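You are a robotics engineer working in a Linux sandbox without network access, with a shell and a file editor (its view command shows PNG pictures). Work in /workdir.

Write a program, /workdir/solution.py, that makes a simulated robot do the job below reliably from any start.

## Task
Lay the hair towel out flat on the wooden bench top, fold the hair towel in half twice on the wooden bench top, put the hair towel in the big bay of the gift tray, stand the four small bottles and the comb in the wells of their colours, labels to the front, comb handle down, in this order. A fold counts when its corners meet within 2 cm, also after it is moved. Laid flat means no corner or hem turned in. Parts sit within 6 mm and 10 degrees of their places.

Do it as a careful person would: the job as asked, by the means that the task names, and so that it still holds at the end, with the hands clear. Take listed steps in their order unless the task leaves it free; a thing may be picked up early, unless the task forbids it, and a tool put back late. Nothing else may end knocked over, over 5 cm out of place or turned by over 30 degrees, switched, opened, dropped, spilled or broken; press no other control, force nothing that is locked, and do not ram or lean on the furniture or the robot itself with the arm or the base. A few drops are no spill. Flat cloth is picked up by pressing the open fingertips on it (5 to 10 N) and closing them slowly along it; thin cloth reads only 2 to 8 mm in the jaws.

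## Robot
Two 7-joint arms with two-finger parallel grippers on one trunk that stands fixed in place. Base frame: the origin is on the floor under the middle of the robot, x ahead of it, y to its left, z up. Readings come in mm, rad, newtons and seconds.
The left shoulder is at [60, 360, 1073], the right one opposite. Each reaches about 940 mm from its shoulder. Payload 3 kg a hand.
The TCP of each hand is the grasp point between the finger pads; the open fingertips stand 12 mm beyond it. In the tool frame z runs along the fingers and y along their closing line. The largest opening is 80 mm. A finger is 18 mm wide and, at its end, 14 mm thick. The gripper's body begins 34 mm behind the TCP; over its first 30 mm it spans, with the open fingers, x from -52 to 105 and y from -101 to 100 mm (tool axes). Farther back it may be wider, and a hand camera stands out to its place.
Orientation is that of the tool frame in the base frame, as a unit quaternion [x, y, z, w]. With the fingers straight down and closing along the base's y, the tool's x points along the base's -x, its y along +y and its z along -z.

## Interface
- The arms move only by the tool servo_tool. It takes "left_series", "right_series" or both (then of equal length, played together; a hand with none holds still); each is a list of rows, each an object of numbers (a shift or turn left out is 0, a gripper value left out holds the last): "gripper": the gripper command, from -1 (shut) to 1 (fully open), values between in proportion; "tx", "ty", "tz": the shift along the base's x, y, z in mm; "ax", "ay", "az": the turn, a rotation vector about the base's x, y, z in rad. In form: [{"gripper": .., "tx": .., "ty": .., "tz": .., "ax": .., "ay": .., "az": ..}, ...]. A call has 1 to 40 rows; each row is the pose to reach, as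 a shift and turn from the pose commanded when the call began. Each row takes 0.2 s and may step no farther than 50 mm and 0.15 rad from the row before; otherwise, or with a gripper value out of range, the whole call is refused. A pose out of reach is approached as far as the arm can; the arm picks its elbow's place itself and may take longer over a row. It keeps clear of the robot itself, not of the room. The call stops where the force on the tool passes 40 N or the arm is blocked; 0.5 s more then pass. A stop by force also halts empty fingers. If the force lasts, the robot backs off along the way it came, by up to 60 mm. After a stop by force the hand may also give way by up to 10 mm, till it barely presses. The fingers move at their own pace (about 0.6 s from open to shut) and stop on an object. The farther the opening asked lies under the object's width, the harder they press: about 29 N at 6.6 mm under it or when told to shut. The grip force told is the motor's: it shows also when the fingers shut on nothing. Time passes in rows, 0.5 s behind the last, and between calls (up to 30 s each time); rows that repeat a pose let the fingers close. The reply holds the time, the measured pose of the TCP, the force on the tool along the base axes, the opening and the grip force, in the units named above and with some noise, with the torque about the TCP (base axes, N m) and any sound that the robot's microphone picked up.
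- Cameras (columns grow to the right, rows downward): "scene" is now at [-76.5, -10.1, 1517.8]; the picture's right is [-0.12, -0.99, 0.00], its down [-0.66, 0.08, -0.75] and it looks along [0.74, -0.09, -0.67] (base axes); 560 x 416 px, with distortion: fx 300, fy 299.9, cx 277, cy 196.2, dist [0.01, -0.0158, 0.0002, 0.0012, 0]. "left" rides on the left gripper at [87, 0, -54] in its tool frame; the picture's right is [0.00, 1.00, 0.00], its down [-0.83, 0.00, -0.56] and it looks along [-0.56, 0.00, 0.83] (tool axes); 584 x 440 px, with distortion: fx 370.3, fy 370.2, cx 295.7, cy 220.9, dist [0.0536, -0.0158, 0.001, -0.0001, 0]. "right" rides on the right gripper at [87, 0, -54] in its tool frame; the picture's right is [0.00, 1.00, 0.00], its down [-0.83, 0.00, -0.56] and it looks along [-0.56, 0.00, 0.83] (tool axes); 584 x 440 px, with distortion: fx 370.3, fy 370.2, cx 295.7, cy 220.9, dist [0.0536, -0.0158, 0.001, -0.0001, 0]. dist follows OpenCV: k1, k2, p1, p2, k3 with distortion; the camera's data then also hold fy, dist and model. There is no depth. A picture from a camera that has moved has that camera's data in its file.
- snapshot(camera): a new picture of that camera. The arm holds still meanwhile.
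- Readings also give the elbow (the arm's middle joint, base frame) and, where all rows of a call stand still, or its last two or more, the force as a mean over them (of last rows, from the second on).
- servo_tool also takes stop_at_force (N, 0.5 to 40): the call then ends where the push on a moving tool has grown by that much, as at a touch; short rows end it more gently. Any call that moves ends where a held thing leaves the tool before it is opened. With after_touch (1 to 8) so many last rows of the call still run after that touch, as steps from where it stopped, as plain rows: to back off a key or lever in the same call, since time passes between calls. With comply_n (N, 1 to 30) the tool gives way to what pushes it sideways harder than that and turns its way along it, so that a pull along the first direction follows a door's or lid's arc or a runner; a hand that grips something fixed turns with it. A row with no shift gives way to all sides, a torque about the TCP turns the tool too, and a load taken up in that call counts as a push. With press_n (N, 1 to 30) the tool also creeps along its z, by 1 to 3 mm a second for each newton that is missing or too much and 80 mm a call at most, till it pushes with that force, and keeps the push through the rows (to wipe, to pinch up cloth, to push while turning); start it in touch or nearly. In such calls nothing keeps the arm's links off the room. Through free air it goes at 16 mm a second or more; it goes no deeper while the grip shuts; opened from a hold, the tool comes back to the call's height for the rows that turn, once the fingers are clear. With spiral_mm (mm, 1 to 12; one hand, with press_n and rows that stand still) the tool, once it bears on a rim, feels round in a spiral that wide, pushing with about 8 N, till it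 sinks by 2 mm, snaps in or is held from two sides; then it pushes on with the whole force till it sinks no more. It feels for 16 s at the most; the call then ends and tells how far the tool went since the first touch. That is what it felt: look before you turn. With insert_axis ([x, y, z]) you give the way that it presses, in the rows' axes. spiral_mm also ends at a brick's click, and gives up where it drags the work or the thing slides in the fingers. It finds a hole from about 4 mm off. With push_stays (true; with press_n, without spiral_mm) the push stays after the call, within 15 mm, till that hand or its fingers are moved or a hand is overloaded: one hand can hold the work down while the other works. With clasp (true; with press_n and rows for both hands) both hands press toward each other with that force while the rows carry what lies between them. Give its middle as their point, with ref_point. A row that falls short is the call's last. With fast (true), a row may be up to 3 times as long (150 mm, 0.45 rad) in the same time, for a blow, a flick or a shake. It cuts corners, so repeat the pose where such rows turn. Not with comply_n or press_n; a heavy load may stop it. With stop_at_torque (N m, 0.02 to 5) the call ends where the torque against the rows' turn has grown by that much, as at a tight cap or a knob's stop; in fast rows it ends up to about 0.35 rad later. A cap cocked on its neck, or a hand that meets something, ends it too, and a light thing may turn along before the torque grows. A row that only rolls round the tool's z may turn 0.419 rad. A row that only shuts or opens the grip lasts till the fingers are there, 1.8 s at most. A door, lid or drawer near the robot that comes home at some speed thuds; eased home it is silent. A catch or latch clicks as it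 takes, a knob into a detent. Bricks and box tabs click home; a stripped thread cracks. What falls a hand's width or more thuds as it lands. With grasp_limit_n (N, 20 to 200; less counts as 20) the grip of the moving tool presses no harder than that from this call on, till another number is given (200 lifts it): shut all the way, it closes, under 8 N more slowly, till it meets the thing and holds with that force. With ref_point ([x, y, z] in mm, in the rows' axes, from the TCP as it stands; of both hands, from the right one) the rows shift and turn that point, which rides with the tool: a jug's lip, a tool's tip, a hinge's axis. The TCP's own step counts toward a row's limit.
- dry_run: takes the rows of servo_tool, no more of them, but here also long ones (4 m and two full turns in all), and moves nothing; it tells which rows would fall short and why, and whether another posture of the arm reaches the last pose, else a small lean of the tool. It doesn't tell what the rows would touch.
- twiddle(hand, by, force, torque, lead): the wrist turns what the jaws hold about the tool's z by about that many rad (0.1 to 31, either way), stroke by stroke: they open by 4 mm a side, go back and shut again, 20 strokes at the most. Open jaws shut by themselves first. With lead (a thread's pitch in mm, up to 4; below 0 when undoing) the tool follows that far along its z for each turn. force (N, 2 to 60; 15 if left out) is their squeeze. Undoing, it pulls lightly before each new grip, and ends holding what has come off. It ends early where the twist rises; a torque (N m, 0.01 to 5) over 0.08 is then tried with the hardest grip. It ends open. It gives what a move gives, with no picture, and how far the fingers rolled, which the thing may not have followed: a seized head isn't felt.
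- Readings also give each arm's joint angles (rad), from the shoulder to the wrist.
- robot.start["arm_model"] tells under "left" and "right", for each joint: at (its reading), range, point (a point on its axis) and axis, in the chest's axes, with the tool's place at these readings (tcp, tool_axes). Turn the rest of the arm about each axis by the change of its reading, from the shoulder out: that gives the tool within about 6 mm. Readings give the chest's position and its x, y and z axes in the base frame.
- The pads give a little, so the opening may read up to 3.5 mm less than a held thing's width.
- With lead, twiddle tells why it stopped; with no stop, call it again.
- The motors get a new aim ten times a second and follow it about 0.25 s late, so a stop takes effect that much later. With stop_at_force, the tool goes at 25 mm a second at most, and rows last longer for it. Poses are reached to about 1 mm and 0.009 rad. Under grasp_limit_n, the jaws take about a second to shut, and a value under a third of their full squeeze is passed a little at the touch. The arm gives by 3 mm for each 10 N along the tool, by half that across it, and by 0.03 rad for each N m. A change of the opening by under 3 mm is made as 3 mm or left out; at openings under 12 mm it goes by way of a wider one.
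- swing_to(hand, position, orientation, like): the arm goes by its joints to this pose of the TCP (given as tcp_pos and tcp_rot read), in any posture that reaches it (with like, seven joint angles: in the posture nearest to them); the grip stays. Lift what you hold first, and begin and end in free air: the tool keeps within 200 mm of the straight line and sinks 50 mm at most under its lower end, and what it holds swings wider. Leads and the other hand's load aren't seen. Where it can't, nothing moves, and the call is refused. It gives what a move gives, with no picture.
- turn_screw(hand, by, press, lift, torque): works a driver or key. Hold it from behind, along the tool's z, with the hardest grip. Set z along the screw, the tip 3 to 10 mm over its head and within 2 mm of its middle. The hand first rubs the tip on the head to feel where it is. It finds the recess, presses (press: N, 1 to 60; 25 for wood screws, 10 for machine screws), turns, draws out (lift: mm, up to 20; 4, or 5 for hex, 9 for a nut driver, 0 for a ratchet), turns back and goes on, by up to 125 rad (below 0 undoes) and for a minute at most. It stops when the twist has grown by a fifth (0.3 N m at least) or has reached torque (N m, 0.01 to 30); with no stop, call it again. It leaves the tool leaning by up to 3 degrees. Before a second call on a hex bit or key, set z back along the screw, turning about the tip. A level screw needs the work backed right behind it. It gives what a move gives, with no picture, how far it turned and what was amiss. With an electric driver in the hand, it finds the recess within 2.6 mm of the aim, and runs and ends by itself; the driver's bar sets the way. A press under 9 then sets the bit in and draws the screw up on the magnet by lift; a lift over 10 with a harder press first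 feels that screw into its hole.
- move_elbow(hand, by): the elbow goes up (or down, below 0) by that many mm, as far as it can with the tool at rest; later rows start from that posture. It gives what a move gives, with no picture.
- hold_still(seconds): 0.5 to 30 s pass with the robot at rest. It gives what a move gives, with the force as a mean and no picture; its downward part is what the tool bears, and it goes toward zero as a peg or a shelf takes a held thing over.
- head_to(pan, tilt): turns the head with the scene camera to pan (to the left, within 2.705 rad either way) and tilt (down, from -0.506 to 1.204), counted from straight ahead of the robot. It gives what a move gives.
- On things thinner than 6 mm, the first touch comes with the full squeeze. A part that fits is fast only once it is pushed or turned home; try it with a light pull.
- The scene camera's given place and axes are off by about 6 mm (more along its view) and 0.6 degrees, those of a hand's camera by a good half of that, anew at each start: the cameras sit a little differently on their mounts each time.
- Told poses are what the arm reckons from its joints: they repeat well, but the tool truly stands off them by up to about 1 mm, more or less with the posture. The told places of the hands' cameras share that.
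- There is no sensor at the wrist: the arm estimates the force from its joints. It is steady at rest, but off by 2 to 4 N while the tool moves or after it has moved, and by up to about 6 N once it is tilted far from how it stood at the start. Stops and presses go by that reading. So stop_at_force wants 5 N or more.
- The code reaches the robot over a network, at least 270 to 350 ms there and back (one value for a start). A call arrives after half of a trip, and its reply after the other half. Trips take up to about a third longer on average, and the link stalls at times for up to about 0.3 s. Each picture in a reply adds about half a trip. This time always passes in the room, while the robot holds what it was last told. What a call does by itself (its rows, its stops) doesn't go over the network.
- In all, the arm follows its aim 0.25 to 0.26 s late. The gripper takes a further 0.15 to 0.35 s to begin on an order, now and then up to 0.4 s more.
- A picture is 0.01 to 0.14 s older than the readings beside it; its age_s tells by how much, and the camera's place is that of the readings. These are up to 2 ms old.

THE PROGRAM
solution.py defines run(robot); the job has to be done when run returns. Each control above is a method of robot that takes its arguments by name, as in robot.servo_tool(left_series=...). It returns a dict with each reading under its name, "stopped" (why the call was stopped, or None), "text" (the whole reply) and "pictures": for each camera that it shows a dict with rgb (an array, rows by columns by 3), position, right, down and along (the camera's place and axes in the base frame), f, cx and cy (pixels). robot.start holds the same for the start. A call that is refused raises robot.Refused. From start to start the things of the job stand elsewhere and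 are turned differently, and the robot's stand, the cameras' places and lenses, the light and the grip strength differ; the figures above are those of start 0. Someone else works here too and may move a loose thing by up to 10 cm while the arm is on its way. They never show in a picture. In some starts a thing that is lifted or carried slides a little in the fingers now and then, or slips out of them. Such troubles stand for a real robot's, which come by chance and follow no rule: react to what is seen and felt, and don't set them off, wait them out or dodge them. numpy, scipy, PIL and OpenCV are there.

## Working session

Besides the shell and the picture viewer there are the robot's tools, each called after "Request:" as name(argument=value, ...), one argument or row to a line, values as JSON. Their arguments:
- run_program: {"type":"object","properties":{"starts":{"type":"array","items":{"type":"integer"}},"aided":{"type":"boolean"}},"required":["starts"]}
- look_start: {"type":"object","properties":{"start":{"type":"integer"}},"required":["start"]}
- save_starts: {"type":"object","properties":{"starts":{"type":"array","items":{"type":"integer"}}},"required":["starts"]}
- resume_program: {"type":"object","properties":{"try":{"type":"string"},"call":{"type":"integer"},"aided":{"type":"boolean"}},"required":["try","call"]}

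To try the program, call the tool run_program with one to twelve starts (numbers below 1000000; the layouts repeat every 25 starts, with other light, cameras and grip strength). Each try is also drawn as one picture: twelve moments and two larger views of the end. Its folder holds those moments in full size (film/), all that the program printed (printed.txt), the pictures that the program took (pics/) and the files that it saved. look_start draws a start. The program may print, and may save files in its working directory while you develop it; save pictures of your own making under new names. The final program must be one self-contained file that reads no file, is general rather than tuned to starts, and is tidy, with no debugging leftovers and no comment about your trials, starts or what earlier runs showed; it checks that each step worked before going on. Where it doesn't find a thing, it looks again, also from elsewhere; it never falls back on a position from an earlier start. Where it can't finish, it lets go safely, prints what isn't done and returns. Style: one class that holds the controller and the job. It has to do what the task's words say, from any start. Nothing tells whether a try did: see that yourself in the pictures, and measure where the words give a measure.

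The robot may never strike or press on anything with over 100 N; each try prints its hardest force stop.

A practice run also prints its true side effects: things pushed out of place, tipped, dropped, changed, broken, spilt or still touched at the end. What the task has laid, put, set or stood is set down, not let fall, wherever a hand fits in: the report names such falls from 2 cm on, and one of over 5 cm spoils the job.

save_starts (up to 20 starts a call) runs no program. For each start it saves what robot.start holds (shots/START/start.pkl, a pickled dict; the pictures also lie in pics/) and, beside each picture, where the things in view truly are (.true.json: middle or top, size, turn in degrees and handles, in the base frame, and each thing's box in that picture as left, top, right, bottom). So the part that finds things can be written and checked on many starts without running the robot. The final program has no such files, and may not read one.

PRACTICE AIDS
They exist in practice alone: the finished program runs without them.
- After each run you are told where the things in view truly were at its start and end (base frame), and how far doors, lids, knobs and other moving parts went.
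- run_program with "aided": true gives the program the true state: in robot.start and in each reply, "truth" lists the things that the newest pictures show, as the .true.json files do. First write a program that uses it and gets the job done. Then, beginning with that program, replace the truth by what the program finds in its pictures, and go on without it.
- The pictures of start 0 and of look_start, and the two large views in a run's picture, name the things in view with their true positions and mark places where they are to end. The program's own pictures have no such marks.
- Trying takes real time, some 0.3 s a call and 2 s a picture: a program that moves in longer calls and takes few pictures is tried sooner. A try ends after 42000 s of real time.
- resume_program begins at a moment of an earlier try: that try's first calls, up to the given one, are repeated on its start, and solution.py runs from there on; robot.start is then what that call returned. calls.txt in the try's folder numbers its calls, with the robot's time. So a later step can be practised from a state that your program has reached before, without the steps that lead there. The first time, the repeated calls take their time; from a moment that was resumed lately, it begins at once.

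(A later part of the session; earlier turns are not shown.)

Request:
run_program(
  starts=[500,502,504,506,508,510,512,514,516,518],
  aided=true,
)

```text
start 500: the program crashed; ended at 12 s after 5 calls; force stops 0; side effects: none; picture: runs/046_start500/film.png
truly, at the start (base frame, mm): hair towel middle [697.0, -17.0, 808.0], its own corners [[811.0, -5.0, 783.0], [679.0, -41.0, 783.0], [643.0, 95.0, 783.0], [702.0, -101.0, 783.0]], 21% lying open; wooden bench top top [770.0, -250.0, 780.0], turned -90.0 degrees; big bay of the gift tray top [667.0, -340.0, 784.0], turned -90.0 degrees; mini shampoo middle [574.0, -681.0, 833.0], turned 14.0 degrees; mini conditioner middle [628.0, -595.0, 841.0], turned -105.0 degrees; hair oil middle [719.0, -581.0, 821.0], turned 129.0 degrees; hair serum middle [568.0, -615.0, 833.0], turned -90.0 degrees; comb middle [568.0, -559.0, 855.0], turned -90.0 degrees
truly, at the end (base frame, mm): hair towel middle [697.0, -17.0, 808.0], its own corners [[811.0, -5.0, 783.0], [679.0, -41.0, 783.0], [643.0, 95.0, 783.0], [702.0, -101.0, 783.0]], 21% lying open; wooden bench top top [770.0, -250.0, 780.0], turned -90.0 degrees; big bay of the gift tray top [667.0, -340.0, 784.0], turned -90.0 degrees; mini shampoo middle [574.0, -681.0, 833.0], turned 14.0 degrees; mini conditioner middle [628.0, -595.0, 841.0], turned -105.0 degrees; hair oil middle [719.0, -581.0, 821.0], turned 129.0 degrees; hair serum middle [568.0, -615.0, 833.0], turned -90.0 degrees; comb middle [568.0, -559.0, 855.0], turned -90.0 degrees; gift tray middle [705.0, -340.0, 798.0], turned -90.0 degrees
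Traceback (most recent call last):
  File "solution.py", line 1829, in run
    j.glance_at_tray(); j.calibrate('right'); j.measure_tray()
                        ~~~~~~~~~~~^^^^^^^^^
  File "solution.py", line 965, in calibrate
    picture = self.picture(hand)
  File "solution.py", line 1756, in picture
    s.last=GiftPacker.picture(s,camera); return s.last
           ~~~~~~~~~~~~~~~~~~^^^^^^^^^^
  File "solution.py", line 938, in picture
    picture = self.call('snapshot', camera=camera)['pictures'][camera]
              ~~~~~~~~~^^^^^^^^^^^^^^^^^^^^^^^^^^^
  File "solution.py", line 1753, in call
    if s.n%5==0: s.dump()
                 ~~~~~~^^
  File "solution.py", line 1760, in dump
    def dump(s): _pk.dump(s.hist,open('states.pkl','wb'))
                 ~~~~~~~~^^^^^^^^^^^^^^^^^^^^^^^^^^^^^^^^
_pickle.PicklingError: Can't pickle <class '<run_path>.Item'>: import of module '<run_path>' failed

start 502: the program crashed; ended at 12 s after 5 calls; force stops 0; side effects: none; picture: runs/046_start502/film.png
truly, at the start (base frame, mm): hair towel middle [710.0, 88.0, 809.0], its own corners [[823.0, 117.0, 783.0], [687.0, 71.0, 784.0], [616.0, 183.0, 784.0], [710.0, 5.0, 783.0]], 20% lying open; wooden bench top top [770.0, -150.0, 780.0], turned -90.0 degrees; big bay of the gift tray top [667.0, -240.0, 784.0], turned -90.0 degrees; mini shampoo middle [697.0, -482.0, 833.0], turned 106.0 degrees; mini conditioner middle [628.0, -495.0, 841.0], turned -105.0 degrees; hair oil middle [697.0, -386.0, 821.0], turned -82.0 degrees; hair serum middle [568.0, -515.0, 833.0], turned -90.0 degrees; comb middle [568.0, -459.0, 855.0], turned -90.0 degrees; kit board middle [600.0, -455.0, 795.0], turned -90.0 degrees; gift tray middle [705.0, -240.0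, 798.0], turned -90.0 degrees
truly, at the end (base frame, mm): hair towel middle [710.0, 88.0, 809.0], its own corners [[823.0, 117.0, 783.0], [687.0, 71.0, 784.0], [616.0, 183.0, 784.0], [710.0, 5.0, 783.0]], 20% lying open; wooden bench top top [770.0, -150.0, 780.0], turned -90.0 degrees; big bay of the gift tray top [667.0, -240.0, 784.0], turned -90.0 degrees; mini shampoo middle [697.0, -482.0, 833.0], turned 106.0 degrees; mini conditioner middle [628.0, -495.0, 841.0], turned -105.0 degrees; hair oil middle [697.0, -386.0, 821.0], turned -82.0 degrees; hair serum middle [568.0, -515.0, 833.0], turned -90.0 degrees; comb middle [568.0, -459.0, 855.0], turned -90.0 degrees; gift tray middle [705.0, -240.0, 798.0], turned -90.0 degrees
Traceback (most recent call last):
  File "solution.py", line 1829, in run
    j.glance_at_tray(); j.calibrate('right'); j.measure_tray()
                        ~~~~~~~~~~~^^^^^^^^^
  File "solution.py", line 965, in calibrate
    picture = self.picture(hand)
  File "solution.py", line 1756, in picture
    s.last=GiftPacker.picture(s,camera); return s.last
           ~~~~~~~~~~~~~~~~~~^^^^^^^^^^
  File "solution.py", line 938, in picture
    picture = self.call('snapshot', camera=camera)['pictures'][camera]
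              ~~~~~~~~~^^^^^^^^^^^^^^^^^^^^^^^^^^^
  File "solution.py", line 1753, in call
    if s.n%5==0: s.dump()
                 ~~~~~~^^
  File "solution.py", line 1760, in dump
    def dump(s): _pk.dump(s.hist,open('states.pkl','wb'))
                 ~~~~~~~~^^^^^^^^^^^^^^^^^^^^^^^^^^^^^^^^
_pickle.PicklingError: Can't pickle <class '<run_path>.Item'>: import of module '<run_path>' failed

start 504: the program crashed; ended at 13 s after 5 calls; force stops 0; side effects: none; picture: runs/046_start504/film.png
truly, at the start (base frame, mm): hair towel middle [684.0, 83.0, 808.0], its own corners [[792.0, 114.0, 783.0], [657.0, 66.0, 785.0], [588.0, 181.0, 784.0], [809.0, 26.0, 797.0]], 20% lying open; wooden bench top top [770.0, -150.0, 780.0], turned -90.0 degrees; big bay of the gift tray top [667.0, -240.0, 784.0], turned -90.0 degrees; mini shampoo middle [574.0, -400.0, 841.0], turned -165.0 degrees; mini conditioner middle [623.0, -489.0, 841.0], turned -103.0 degrees; hair oil middle [757.0, -491.0, 821.0], turned 128.0 degrees; hair serum middle [564.0, -511.0, 833.0], turned -88.0 degrees; comb middle [562.0, -454.0, 855.0], turned -88.0 degrees; kit board middle [594.0, -450.0, 795.0], turned -88.0 degrees; gift tray middle [705.0, -240.0, 798.0], turned -90.0 degrees; lab beaker middle [995.0, 225.0, 827.0], turned 180.0 degrees
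truly, at the end (base frame, mm): hair towel middle [684.0, 83.0, 808.0], its own corners [[792.0, 114.0, 783.0], [657.0, 66.0, 785.0], [588.0, 181.0, 784.0], [809.0, 26.0, 797.0]], 20% lying open; wooden bench top top [770.0, -150.0, 780.0], turned -90.0 degrees; big bay of the gift tray top [667.0, -240.0, 784.0], turned -90.0 degrees; mini shampoo middle [574.0, -400.0, 841.0], turned -165.0 degrees; mini conditioner middle [623.0, -489.0, 841.0], turned -103.0 degrees; hair oil middle [757.0, -491.0, 821.0], turned 128.0 degrees; hair serum middle [564.0, -511.0, 833.0], turned -88.0 degrees; comb middle [562.0, -454.0, 855.0], turned -88.0 degrees; gift tray middle [705.0, -240.0, 798.0], turned -90.0 degrees
Traceback (most recent call last):
  File "solution.py", line 1829, in run
    j.glance_at_tray(); j.calibrate('right'); j.measure_tray()
                        ~~~~~~~~~~~^^^^^^^^^
  File "solution.py", line 965, in calibrate
    picture = self.picture(hand)
  File "solution.py", line 1756, in picture
    s.last=GiftPacker.picture(s,camera); return s.last
           ~~~~~~~~~~~~~~~~~~^^^^^^^^^^
  File "solution.py", line 938, in picture
    picture = self.call('snapshot', camera=camera)['pictures'][camera]
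              ~~~~~~~~~^^^^^^^^^^^^^^^^^^^^^^^^^^^
  File "solution.py", line 1753, in call
    if s.n%5==0: s.dump()
                 ~~~~~~^^
  File "solution.py", line 1760, in dump
    def dump(s): _pk.dump(s.hist,open('states.pkl','wb'))
                 ~~~~~~~~^^^^^^^^^^^^^^^^^^^^^^^^^^^^^^^^
_pickle.PicklingError: Can't pickle <class '<run_path>.Item'>: import of module '<run_path>' failed

start 506: the program crashed; ended at 12 s after 5 calls; force stops 0; side effects: none; picture: runs/046_start506/film.png
truly, at the start (base frame, mm): hair towel middle [662.0, 118.0, 810.0], its own corners [[776.0, 137.0, 783.0], [636.0, 98.0, 783.0], [599.0, 229.0, 783.0], [671.0, 43.0, 785.0]], 20% lying open; wooden bench top top [770.0, -150.0, 780.0], turned -90.0 degrees; big bay of the gift tray top [667.0, -240.0, 784.0], turned -90.0 degrees; mini shampoo middle [692.0, -577.0, 833.0], turned 156.0 degrees; mini conditioner middle [628.0, -495.0, 841.0], turned -105.0 degrees; hair oil middle [636.0, -614.0, 821.0], turned 7.0 degrees; hair serum middle [568.0, -515.0, 833.0], turned -90.0 degrees; comb middle [568.0, -459.0, 855.0], turned -90.0 degrees; kit board middle [600.0, -455.0, 795.0], turned -90.0 degrees; gift tray middle [705.0, -240.0, 798.0], turned -90.0 degrees
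truly, at the end (base frame, mm): hair towel middle [662.0, 118.0, 810.0], its own corners [[776.0, 137.0, 783.0], [636.0, 98.0, 783.0], [599.0, 229.0, 783.0], [671.0, 43.0, 785.0]], 20% lying open; wooden bench top top [770.0, -150.0, 780.0], turned -90.0 degrees; big bay of the gift tray top [667.0, -240.0, 784.0], turned -90.0 degrees; mini shampoo middle [692.0, -577.0, 833.0], turned 156.0 degrees; mini conditioner middle [628.0, -495.0, 841.0], turned -105.0 degrees; hair oil middle [636.0, -614.0, 821.0], turned 7.0 degrees; hair serum middle [568.0, -515.0, 833.0], turned -90.0 degrees; comb middle [568.0, -459.0, 855.0], turned -90.0 degrees; gift tray middle [705.0, -240.0, 798.0], turned -90.0 degrees
Traceback (most recent call last):
  File "solution.py", line 1829, in run
    j.glance_at_tray(); j.calibrate('right'); j.measure_tray()
                        ~~~~~~~~~~~^^^^^^^^^
  File "solution.py", line 965, in calibrate
    picture = self.picture(hand)
  File "solution.py", line 1756, in picture
    s.last=GiftPacker.picture(s,camera); return s.last
           ~~~~~~~~~~~~~~~~~~^^^^^^^^^^
  File "solution.py", line 938, in picture
    picture = self.call('snapshot', camera=camera)['pictures'][camera]
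              ~~~~~~~~~^^^^^^^^^^^^^^^^^^^^^^^^^^^
  File "solution.py", line 1753, in call
    if s.n%5==0: s.dump()
                 ~~~~~~^^
  File "solution.py", line 1760, in dump
    def dump(s): _pk.dump(s.hist,open('states.pkl','wb'))
                 ~~~~~~~~^^^^^^^^^^^^^^^^^^^^^^^^^^^^^^^^
_pickle.PicklingError: Can't pickle <class '<run_path>.Item'>: import of module '<run_path>' failed

start 508: the program crashed; ended at 13 s after 5 calls; force stops 0; side effects: none; picture: runs/046_start508/film.png
truly, at the start (base frame, mm): hair towel middle [724.0, 81.0, 808.0], its own corners [[823.0, 142.0, 783.0], [706.0, 57.0, 783.0], [607.0, 134.0, 783.0], [854.0, 64.0, 792.0]], 20% lying open; wooden bench top top [770.0, -150.0, 780.0], turned -90.0 degrees; big bay of the gift tray top [667.0, -240.0, 784.0], turned -90.0 degrees; mini shampoo middle [715.0, -448.0, 833.0], turned 54.0 degrees; mini conditioner middle [628.0, -495.0, 841.0], turned -105.0 degrees; hair oil middle [588.0, -618.0, 821.0], turned 5.0 degrees; hair serum middle [568.0, -515.0, 833.0], turned -90.0 degrees; comb middle [568.0, -459.0, 855.0], turned -90.0 degrees; kit board middle [600.0, -455.0, 795.0], turned -90.0 degrees; gift tray middle [705.0, -240.0, 798.0], turned -90.0 degrees
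truly, at the end (base frame, mm): hair towel middle [724.0, 81.0, 808.0], its own corners [[823.0, 142.0, 783.0], [706.0, 57.0, 783.0], [607.0, 134.0, 783.0], [854.0, 64.0, 792.0]], 20% lying open; wooden bench top top [770.0, -150.0, 780.0], turned -90.0 degrees; big bay of the gift tray top [667.0, -240.0, 784.0], turned -90.0 degrees; mini shampoo middle [715.0, -448.0, 833.0], turned 54.0 degrees; mini conditioner middle [628.0, -495.0, 841.0], turned -105.0 degrees; hair oil middle [588.0, -618.0, 821.0], turned 5.0 degrees; hair serum middle [568.0, -515.0, 833.0], turned -90.0 degrees; comb middle [568.0, -459.0, 855.0], turned -90.0 degrees; gift tray middle [705.0, -240.0, 798.0], turned -90.0 degrees
Traceback (most recent call last):
  File "solution.py", line 1829, in run
    j.glance_at_tray(); j.calibrate('right'); j.measure_tray()
                        ~~~~~~~~~~~^^^^^^^^^
  File "solution.py", line 965, in calibrate
    picture = self.picture(hand)
  File "solution.py", line 1756, in picture
    s.last=GiftPacker.picture(s,camera); return s.last
           ~~~~~~~~~~~~~~~~~~^^^^^^^^^^
  File "solution.py", line 938, in picture
    picture = self.call('snapshot', camera=camera)['pictures'][camera]
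              ~~~~~~~~~^^^^^^^^^^^^^^^^^^^^^^^^^^^
  File "solution.py", line 1753, in call
    if s.n%5==0: s.dump()
                 ~~~~~~^^
  File "solution.py", line 1760, in dump
    def dump(s): _pk.dump(s.hist,open('states.pkl','wb'))
                 ~~~~~~~~^^^^^^^^^^^^^^^^^^^^^^^^^^^^^^^^
_pickle.PicklingError: Can't pickle <class '<run_path>.Item'>: import of module '<run_path>' failed

start 510: the program crashed; ended at 11 s after 5 calls; force stops 0; side effects: none; picture: runs/046_start510/film.png
truly, at the start (base frame, mm): hair towel middle [636.0, 122.0, 810.0], its own corners [[750.0, 140.0, 783.0], [610.0, 101.0, 783.0], [573.0, 233.0, 783.0], [645.0, 46.0, 785.0]], 21% lying open; wooden bench top top [770.0, -150.0, 780.0], turned -90.0 degrees; big bay of the gift tray top [667.0, -240.0, 784.0], turned -90.0 degrees; mini shampoo middle [642.0, -385.0, 841.0], turned -7.0 degrees; mini conditioner middle [628.0, -495.0, 841.0], turned -105.0 degrees; hair oil middle [744.0, -498.0, 821.0], turned -136.0 degrees; hair serum middle [568.0, -515.0, 833.0], turned -90.0 degrees; comb middle [568.0, -459.0, 855.0], turned -90.0 degrees; kit board middle [600.0, -455.0, 795.0], turned -90.0 degrees; gift tray middle [705.0, -240.0, 798.0], turned -90.0 degrees
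truly, at the end (base frame, mm): hair towel middle [636.0, 122.0, 810.0], its own corners [[750.0, 140.0, 783.0], [610.0, 101.0, 783.0], [573.0, 233.0, 783.0], [645.0, 46.0, 785.0]], 21% lying open; wooden bench top top [770.0, -150.0, 780.0], turned -90.0 degrees; big bay of the gift tray top [667.0, -240.0, 784.0], turned -90.0 degrees; mini shampoo middle [642.0, -385.0, 841.0], turned -7.0 degrees; mini conditioner middle [628.0, -495.0, 841.0], turned -105.0 degrees; hair oil middle [744.0, -498.0, 821.0], turned -136.0 degrees; hair serum middle [568.0, -515.0, 833.0], turned -90.0 degrees; comb middle [568.0, -459.0, 855.0], turned -90.0 degrees; gift tray middle [705.0, -240.0, 798.0], turned -90.0 degrees
Traceback (most recent call last):
  File "solution.py", line 1829, in run
    j.glance_at_tray(); j.calibrate('right'); j.measure_tray()
                        ~~~~~~~~~~~^^^^^^^^^
  File "solution.py", line 965, in calibrate
    picture = self.picture(hand)
  File "solution.py", line 1756, in picture
    s.last=GiftPacker.picture(s,camera); return s.last
           ~~~~~~~~~~~~~~~~~~^^^^^^^^^^
  File "solution.py", line 938, in picture
    picture = self.call('snapshot', camera=camera)['pictures'][camera]
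              ~~~~~~~~~^^^^^^^^^^^^^^^^^^^^^^^^^^^
  File "solution.py", line 1753, in call
    if s.n%5==0: s.dump()
                 ~~~~~~^^
  File "solution.py", line 1760, in dump
    def dump(s): _pk.dump(s.hist,open('states.pkl','wb'))
                 ~~~~~~~~^^^^^^^^^^^^^^^^^^^^^^^^^^^^^^^^
_pickle.PicklingError: Can't pickle <class '<run_path>.Item'>: import of module '<run_path>' failed

start 512: the program crashed; ended at 12 s after 5 calls; force stops 0; side effects: none; picture: runs/046_start512/film.png
truly, at the start (base frame, mm): hair towel middle [694.0, 206.0, 809.0], its own corners [[791.0, 265.0, 783.0], [675.0, 179.0, 783.0], [582.0, 262.0, 783.0], [820.0, 198.0, 790.0]], 19% lying open; wooden bench top top [770.0, -50.0, 780.0], turned -90.0 degrees; big bay of the gift tray top [667.0, -140.0, 784.0], turned -90.0 degrees; mini shampoo middle [721.0, -359.0, 833.0], turned -141.0 degrees; mini conditioner middle [628.0, -395.0, 841.0], turned -105.0 degrees; hair oil middle [616.0, -285.0, 829.0], turned 165.0 degrees; hair serum middle [568.0, -415.0, 833.0], turned -90.0 degrees; comb middle [568.0, -359.0, 855.0], turned -90.0 degrees; kit board middle [600.0, -355.0, 795.0], turned -90.0 degrees; gift tray middle [705.0, -140.0, 798.0], turned -90.0 degrees
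truly, at the end (base frame, mm): hair towel middle [694.0, 206.0, 809.0], its own corners [[791.0, 265.0, 783.0], [675.0, 179.0, 783.0], [582.0, 262.0, 783.0], [820.0, 198.0, 790.0]], 19% lying open; wooden bench top top [770.0, -50.0, 780.0], turned -90.0 degrees; big bay of the gift tray top [667.0, -140.0, 784.0], turned -90.0 degrees; mini shampoo middle [721.0, -359.0, 833.0], turned -141.0 degrees; mini conditioner middle [628.0, -395.0, 841.0], turned -105.0 degrees; hair oil middle [616.0, -285.0, 829.0], turned 165.0 degrees; hair serum middle [568.0, -415.0, 833.0], turned -90.0 degrees; comb middle [568.0, -359.0, 855.0], turned -90.0 degrees; gift tray middle [705.0, -140.0, 798.0], turned -90.0 degrees
Traceback (most recent call last):
  File "solution.py", line 1829, in run
    j.glance_at_tray(); j.calibrate('right'); j.measure_tray()
                        ~~~~~~~~~~~^^^^^^^^^
  File "solution.py", line 965, in calibrate
    picture = self.picture(hand)
  File "solution.py", line 1756, in picture
    s.last=GiftPacker.picture(s,camera); return s.last
           ~~~~~~~~~~~~~~~~~~^^^^^^^^^^
  File "solution.py", line 938, in picture
    picture = self.call('snapshot', camera=camera)['pictures'][camera]
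              ~~~~~~~~~^^^^^^^^^^^^^^^^^^^^^^^^^^^
  File "solution.py", line 1753, in call
    if s.n%5==0: s.dump()
                 ~~~~~~^^
  File "solution.py", line 1760, in dump
    def dump(s): _pk.dump(s.hist,open('states.pkl','wb'))
                 ~~~~~~~~^^^^^^^^^^^^^^^^^^^^^^^^^^^^^^^^
_pickle.PicklingError: Can't pickle <class '<run_path>.Item'>: import of module '<run_path>' failed

start 514: the program crashed; ended at 12 s after 5 calls; force stops 0; side effects: none; picture: runs/046_start514/film.png
truly, at the start (base frame, mm): hair towel middle [720.0, 21.0, 810.0], its own corners [[825.0, 66.0, 783.0], [696.0, -3.0, 784.0], [613.0, 92.0, 784.0], [845.0, -1.0, 783.0]], 19% lying open; wooden bench top top [770.0, -250.0, 780.0], turned -90.0 degrees; big bay of the gift tray top [667.0, -340.0, 784.0], turned -90.0 degrees; mini shampoo middle [583.0, -699.0, 833.0], turned 94.0 degrees; mini conditioner middle [628.0, -595.0, 841.0], turned -105.0 degrees; hair oil middle [658.0, -494.0, 829.0], turned -117.0 degrees; hair serum middle [568.0, -615.0, 833.0], turned -90.0 degrees; comb middle [568.0, -559.0, 855.0], turned -90.0 degrees; kit board middle [600.0, -555.0, 795.0], turned -90.0 degrees; gift tray middle [705.0, -340.0, 798.0], turned -90.0 degrees
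truly, at the end (base frame, mm): hair towel middle [720.0, 21.0, 810.0], its own corners [[825.0, 66.0, 783.0], [696.0, -3.0, 784.0], [613.0, 92.0, 784.0], [845.0, -1.0, 783.0]], 19% lying open; wooden bench top top [770.0, -250.0, 780.0], turned -90.0 degrees; big bay of the gift tray top [667.0, -340.0, 784.0], turned -90.0 degrees; mini shampoo middle [583.0, -699.0, 833.0], turned 94.0 degrees; mini conditioner middle [628.0, -595.0, 841.0], turned -105.0 degrees; hair oil middle [658.0, -494.0, 829.0], turned -117.0 degrees; hair serum middle [568.0, -615.0, 833.0], turned -90.0 degrees; comb middle [568.0, -559.0, 855.0], turned -90.0 degrees; gift tray middle [705.0, -340.0, 798.0], turned -90.0 degrees
Traceback (most recent call last):
  File "solution.py", line 1829, in run
    j.glance_at_tray(); j.calibrate('right'); j.measure_tray()
                        ~~~~~~~~~~~^^^^^^^^^
  File "solution.py", line 965, in calibrate
    picture = self.picture(hand)
  File "solution.py", line 1756, in picture
    s.last=GiftPacker.picture(s,camera); return s.last
           ~~~~~~~~~~~~~~~~~~^^^^^^^^^^
  File "solution.py", line 938, in picture
    picture = self.call('snapshot', camera=camera)['pictures'][camera]
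              ~~~~~~~~~^^^^^^^^^^^^^^^^^^^^^^^^^^^
  File "solution.py", line 1753, in call
    if s.n%5==0: s.dump()
                 ~~~~~~^^
  File "solution.py", line 1760, in dump
    def dump(s): _pk.dump(s.hist,open('states.pkl','wb'))
                 ~~~~~~~~^^^^^^^^^^^^^^^^^^^^^^^^^^^^^^^^
_pickle.PicklingError: Can't pickle <class '<run_path>.Item'>: import of module '<run_path>' failed

start 516: the program crashed; ended at 12 s after 5 calls; force stops 0; side effects: none; picture: runs/046_start516/film.png
truly, at the start (base frame, mm): hair towel middle [608.0, 12.0, 807.0], its own corners [[725.0, 25.0, 783.0], [593.0, -13.0, 783.0], [544.0, 126.0, 783.0], [613.0, -69.0, 783.0]], 21% lying open; wooden bench top top [770.0, -250.0, 780.0], turned -90.0 degrees; big bay of the gift tray top [667.0, -340.0, 784.0], turned -90.0 degrees; mini shampoo middle [530.0, -693.0, 833.0], turned -96.0 degrees; mini conditioner middle [628.0, -595.0, 841.0], turned -105.0 degrees; hair oil middle [706.0, -656.0, 821.0], turned 38.0 degrees; hair serum middle [568.0, -615.0, 833.0], turned -90.0 degrees; comb middle [568.0, -559.0, 855.0], turned -90.0 degrees; kit board middle [600.0, -555.0, 795.0], turned -90.0 degrees
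truly, at the end (base frame, mm): hair towel middle [608.0, 12.0, 807.0], its own corners [[725.0, 25.0, 783.0], [593.0, -13.0, 783.0], [544.0, 126.0, 783.0], [613.0, -69.0, 783.0]], 21% lying open; wooden bench top top [770.0, -250.0, 780.0], turned -90.0 degrees; big bay of the gift tray top [667.0, -340.0, 784.0], turned -90.0 degrees; mini shampoo middle [530.0, -693.0, 833.0], turned -96.0 degrees; mini conditioner middle [628.0, -595.0, 841.0], turned -105.0 degrees; hair oil middle [706.0, -656.0, 821.0], turned 38.0 degrees; hair serum middle [568.0, -615.0, 833.0], turned -90.0 degrees; comb middle [568.0, -559.0, 855.0], turned -90.0 degrees; gift tray middle [705.0, -340.0, 798.0], turned -90.0 degrees
Traceback (most recent call last):
  File "solution.py", line 1829, in run
    j.glance_at_tray(); j.calibrate('right'); j.measure_tray()
                        ~~~~~~~~~~~^^^^^^^^^
  File "solution.py", line 965, in calibrate
    picture = self.picture(hand)
  File "solution.py", line 1756, in picture
    s.last=GiftPacker.picture(s,camera); return s.last
           ~~~~~~~~~~~~~~~~~~^^^^^^^^^^
  File "solution.py", line 938, in picture
    picture = self.call('snapshot', camera=camera)['pictures'][camera]
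              ~~~~~~~~~^^^^^^^^^^^^^^^^^^^^^^^^^^^
  File "solution.py", line 1753, in call
    if s.n%5==0: s.dump()
                 ~~~~~~^^
  File "solution.py", line 1760, in dump
    def dump(s): _pk.dump(s.hist,open('states.pkl','wb'))
                 ~~~~~~~~^^^^^^^^^^^^^^^^^^^^^^^^^^^^^^^^
_pickle.PicklingError: Can't pickle <class '<run_path>.Item'>: import of module '<run_path>' failed

start 518: the program crashed; ended at 12 s after 5 calls; force stops 0; side effects: none; picture: runs/046_start518/film.png
truly, at the start (base frame, mm): hair towel middle [622.0, 26.0, 808.0], its own corners [[739.0, 37.0, 783.0], [599.0, 4.0, 783.0], [558.0, 138.0, 783.0], [627.0, -63.0, 783.0]], 22% lying open; wooden bench top top [770.0, -200.0, 780.0], turned -90.0 degrees; big bay of the gift tray top [667.0, -290.0, 784.0], turned -90.0 degrees; mini shampoo middle [606.0, -461.0, 841.0], turned 112.0 degrees; mini conditioner middle [628.0, -545.0, 841.0], turned -105.0 degrees; hair oil middle [735.0, -446.0, 821.0], turned -96.0 degrees; hair serum middle [568.0, -565.0, 833.0], turned -90.0 degrees; comb middle [568.0, -509.0, 855.0], turned -90.0 degrees; kit board middle [600.0, -505.0, 795.0], turned -90.0 degrees; gift tray middle [705.0, -290.0, 798.0], turned -90.0 degrees
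truly, at the end (base frame, mm): hair towel middle [622.0, 26.0, 808.0], its own corners [[739.0, 37.0, 783.0], [599.0, 4.0, 783.0], [558.0, 138.0, 783.0], [627.0, -63.0, 783.0]], 22% lying open; wooden bench top top [770.0, -200.0, 780.0], turned -90.0 degrees; big bay of the gift tray top [667.0, -290.0, 784.0], turned -90.0 degrees; mini shampoo middle [606.0, -461.0, 841.0], turned 112.0 degrees; mini conditioner middle [628.0, -545.0, 841.0], turned -105.0 degrees; hair oil middle [735.0, -446.0, 821.0], turned -96.0 degrees; hair serum middle [568.0, -565.0, 833.0], turned -90.0 degrees; comb middle [568.0, -509.0, 855.0], turned -90.0 degrees; gift tray middle [705.0, -290.0, 798.0], turned -90.0 degrees
Traceback (most recent call last):
  File "solution.py", line 1829, in run
    j.glance_at_tray(); j.calibrate('right'); j.measure_tray()
                        ~~~~~~~~~~~^^^^^^^^^
  File "solution.py", line 965, in calibrate
    picture = self.picture(hand)
  File "solution.py", line 1756, in picture
    s.last=GiftPacker.picture(s,camera); return s.last
           ~~~~~~~~~~~~~~~~~~^^^^^^^^^^
  File "solution.py", line 938, in picture
    picture = self.call('snapshot', camera=camera)['pictures'][camera]
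              ~~~~~~~~~^^^^^^^^^^^^^^^^^^^^^^^^^^^
  File "solution.py", line 1753, in call
    if s.n%5==0: s.dump()
                 ~~~~~~^^
  File "solution.py", line 1760, in dump
    def dump(s): _pk.dump(s.hist,open('states.pkl','wb'))
                 ~~~~~~~~^^^^^^^^^^^^^^^^^^^^^^^^^^^^^^^^
_pickle.PicklingError: Can't pickle <class '<run_path>.Item'>: import of module '<run_path>' failed
```

```bash
cd /workdir && cat dev/hook.py && cat dev/b6.py && cat dev/full.py && cat dev/mk.sh && wc -l src/*.py
```

```text
import time as _time, sys as _sys, copy as _copy, pickle as _pk
_LOG=open('log.txt','w')
def print(*a):
    _LOG.write(' '.join(str(x) for x in a)+'\n'); _LOG.flush()
np.set_printoptions(precision=1,suppress=True)
def _f(x):
    if isinstance(x,Corner): return '<%d,%d %d a%d f%.1f>'%(*x.tip,heading(x.into),x.angle,x.flaw)
    if isinstance(x,dict): return '{'+' '.join('%s:%s'%(str(k)[:5],_f(v)) for k,v in x.items() if k not in('rgb',))+'}' if 'rgb' not in x else 'pic'
    if isinstance(x,np.ndarray): return str(np.round(x,1).tolist()) if x.size<7 else 'arr'
    if isinstance(x,(list,tuple)): return '['+' '.join(_f(v) for v in x)+']'
    if isinstance(x,(float,np.floating)): return '%.2f'%x
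    return str(x)
class Dev(GiftPacker):
    n=0; seen={}; hist=[]
    def call(s,control,**a):
        r=GiftPacker.call(s,control,**a); s.n+=1
        for t in r.get('truth',[]): s.seen[t['name']]=t
        if r.get('stopped'): print('   #%d stopped'%s.n,r['stopped'][:110])
        for l in r['text'].split('\n'):
            if 'out of reach' in l or 'sound' in l.lower() or 'thud' in l: print('   #%d'%s.n,l[:170])
        s.hist.append((r.get('t'),r.get('left_tcp_pos'),_copy.deepcopy({k:(tuple(v) if isinstance(v,Pose) else v) for k,v in s.__dict__.items() if k not in('robot','state','hist','last','settled','failed')})))
        if s.n%5==0: s.dump()
        return r
    def picture(s,camera):
        s.last=GiftPacker.picture(s,camera); return s.last
    def keep(s,name,**k):
        p={a:b for a,b in s.last.items() if a not in PALETTE}; p['rgb']=cv2.imencode('.png',p['rgb'])[1]
        _pk.dump(dict(pic=p,truth=s.seen,**k),open('%s_%03d.pk'%(name,s.n),'wb'))
    def dump(s): _pk.dump(s.hist,open('states.pkl','wb'))
    def restore(s):
        import glob
        st=s.robot.start
        if st['t']<0.01: return False
        for f in sorted(glob.glob('/workdir/runs/*/states.pkl'))[::-1]:
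            try: H=_pk.load(open(f,'rb'))
            except Exception: continue
            for t,p,d in H:
                if t is not None and abs(t-st['t'])<0.06 and p is not None and norm(np.subtract(p,st['left_tcp_pos']))<0.6:
                    s.__dict__.update(d); print('restored',f,s.n)
                    s.tray=Pose(*d['tray']) if d.get('tray') else standing((705,d['lane']-105,780),0) if d.get('lane') else None
                    s.mount={h:m if len(m)==6 else np.insert(m,3,(0,0)) for h,m in s.mount.items()}
                    return True
        return False
    def tr(s,item):
        t=s.seen.get({'shampoo':'mini shampoo','conditioner':'mini conditioner','serum':'hair serum'}.get(item.name,item.name))
        return '' if not t else '| T %s z%s y%s t%s'%(t['centre'][:2],t['foot_top_z'][0],t['yaw'],t['tilt'])
    def tw(s):
        t=s.seen.get('hair towel')
        if not t: return ''
        c=np.array(t['own_corners']); m=max(norm(p[:2]-q[:2]) for p in c for q in c)
        return '%s %.2f'%(c.astype(int).tolist(),t['lies_open'])+(' MAX %.1f'%m if m<80 else '')
def _wrap(name):
    f=getattr(GiftPacker,name)
    def g(s,*a,**k):
        r=None
        try:
            r=f(s,*a,**k); return r
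        except Setback as e:
            r='!! '+str(e)[:60]; raise
        finally:
            print('#%d t%.0f %s %s -> %s | w %.1f %.1f |'%(s.n,s.state['t'],name,_f(a) if name not in ('pinch','turn_over','flat_corners','near_hem','fold_once','fold_twice','transfer') else '',_f(r),s.gap('left'),s.gap('right')),s.tw() if name in TW else '')
    setattr(Dev,name,g)
TW='fetch survey pinch drag_out drape turn_over let_go fold_once fold_twice slide lay_in_bay find_packet'.split()
for _n in TW+'close_up top_hem near_hem flat_corners measure_tray transfer'.split():
    if hasattr(GiftPacker,_n): _wrap(_n)
def _which(robot):
    import pickle,glob
    for f in glob.glob('/workdir/shots/*/start.pkl'):
        d=pickle.load(open(f,'rb'))
        if d['left_tcp_pos']==list(robot.start['left_tcp_pos']): return int(f.split('/')[-2])

_fp=Dev.find_packet
def _fp2(s,g,floor=BENCH):
    try: return _fp(s,g,floor)
    finally: s.keep('packet',guess=tuple(g),floor=floor)
Dev.find_packet=_fp2
class Dropper(Dev):
    """dev only: lets each of two items fall once, somewhere along its way"""
    armed=None
    def pick_up(s,t,p):
        g=Dev.pick_up(s,t,p)
        if t.item in s.todo: s.todo.remove(t.item); s.armed=int(s.rng.choice([3,4,5,6,7,8,10,13]))
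        return g
    def play(s,rows,**o):
        if s.armed is not None:
            if s.armed<len(rows) or o:
                k=min(s.armed,len(rows)-1); s.armed=None; g=s.gap('right')+12
                rows=rows[:k+2]; rows=[r if i<max(k-2,0) else {'right':(r['right'][0],g)} for i,r in enumerate(rows)]
                Dev.play(s,rows); print('DROPPED at',_f(s.tcp('right')))
                s.call('servo_tool',right_series=[{'tz':30.},{'tz':50.,'gripper':-1.}]+[{'tz':50.}]*3)
                raise Setback('dropped for practice')
            s.armed-=len(rows)
        return Dev.play(s,rows,**o)
def run(robot):
    j=Dropper(robot); j.rng=np.random.default_rng(int(robot.start['pictures']['scene']['f']*1000))
    j.todo=[ITEMS[k] for k in j.rng.permutation(5)[:3]]
    for t in robot.start.get('truth',[]): j.seen[t['name']]=t
    j.glance_at_tray(); j.calibrate('right'); j.measure_tray()
    try: j.stand_items()
    finally: j.dump()
    j.park('right'); print('END',[i.name for i in ITEMS if i not in j.settled],[j.tr(i) for i in ITEMS])
def run(robot):
    j=Dev(robot)
    for t in robot.start.get('truth',[]): j.seen[t['name']]=t
    try: j.run()
    finally: j.dump()
cd /workdir; cat src/[a-y]_*.py dev/hook.py "$@" > solution.py; python3 -m py_compile solution.py
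  362 src/a_head.py
  280 src/b_see.py
  193 src/b_z_plan.py
  182 src/c_ctrl.py
  261 src/d_towel.py
   64 src/e_fold.py
   93 src/f_bay.py
  259 src/g_items.py
   36 src/h_job.py
 1730 total
```

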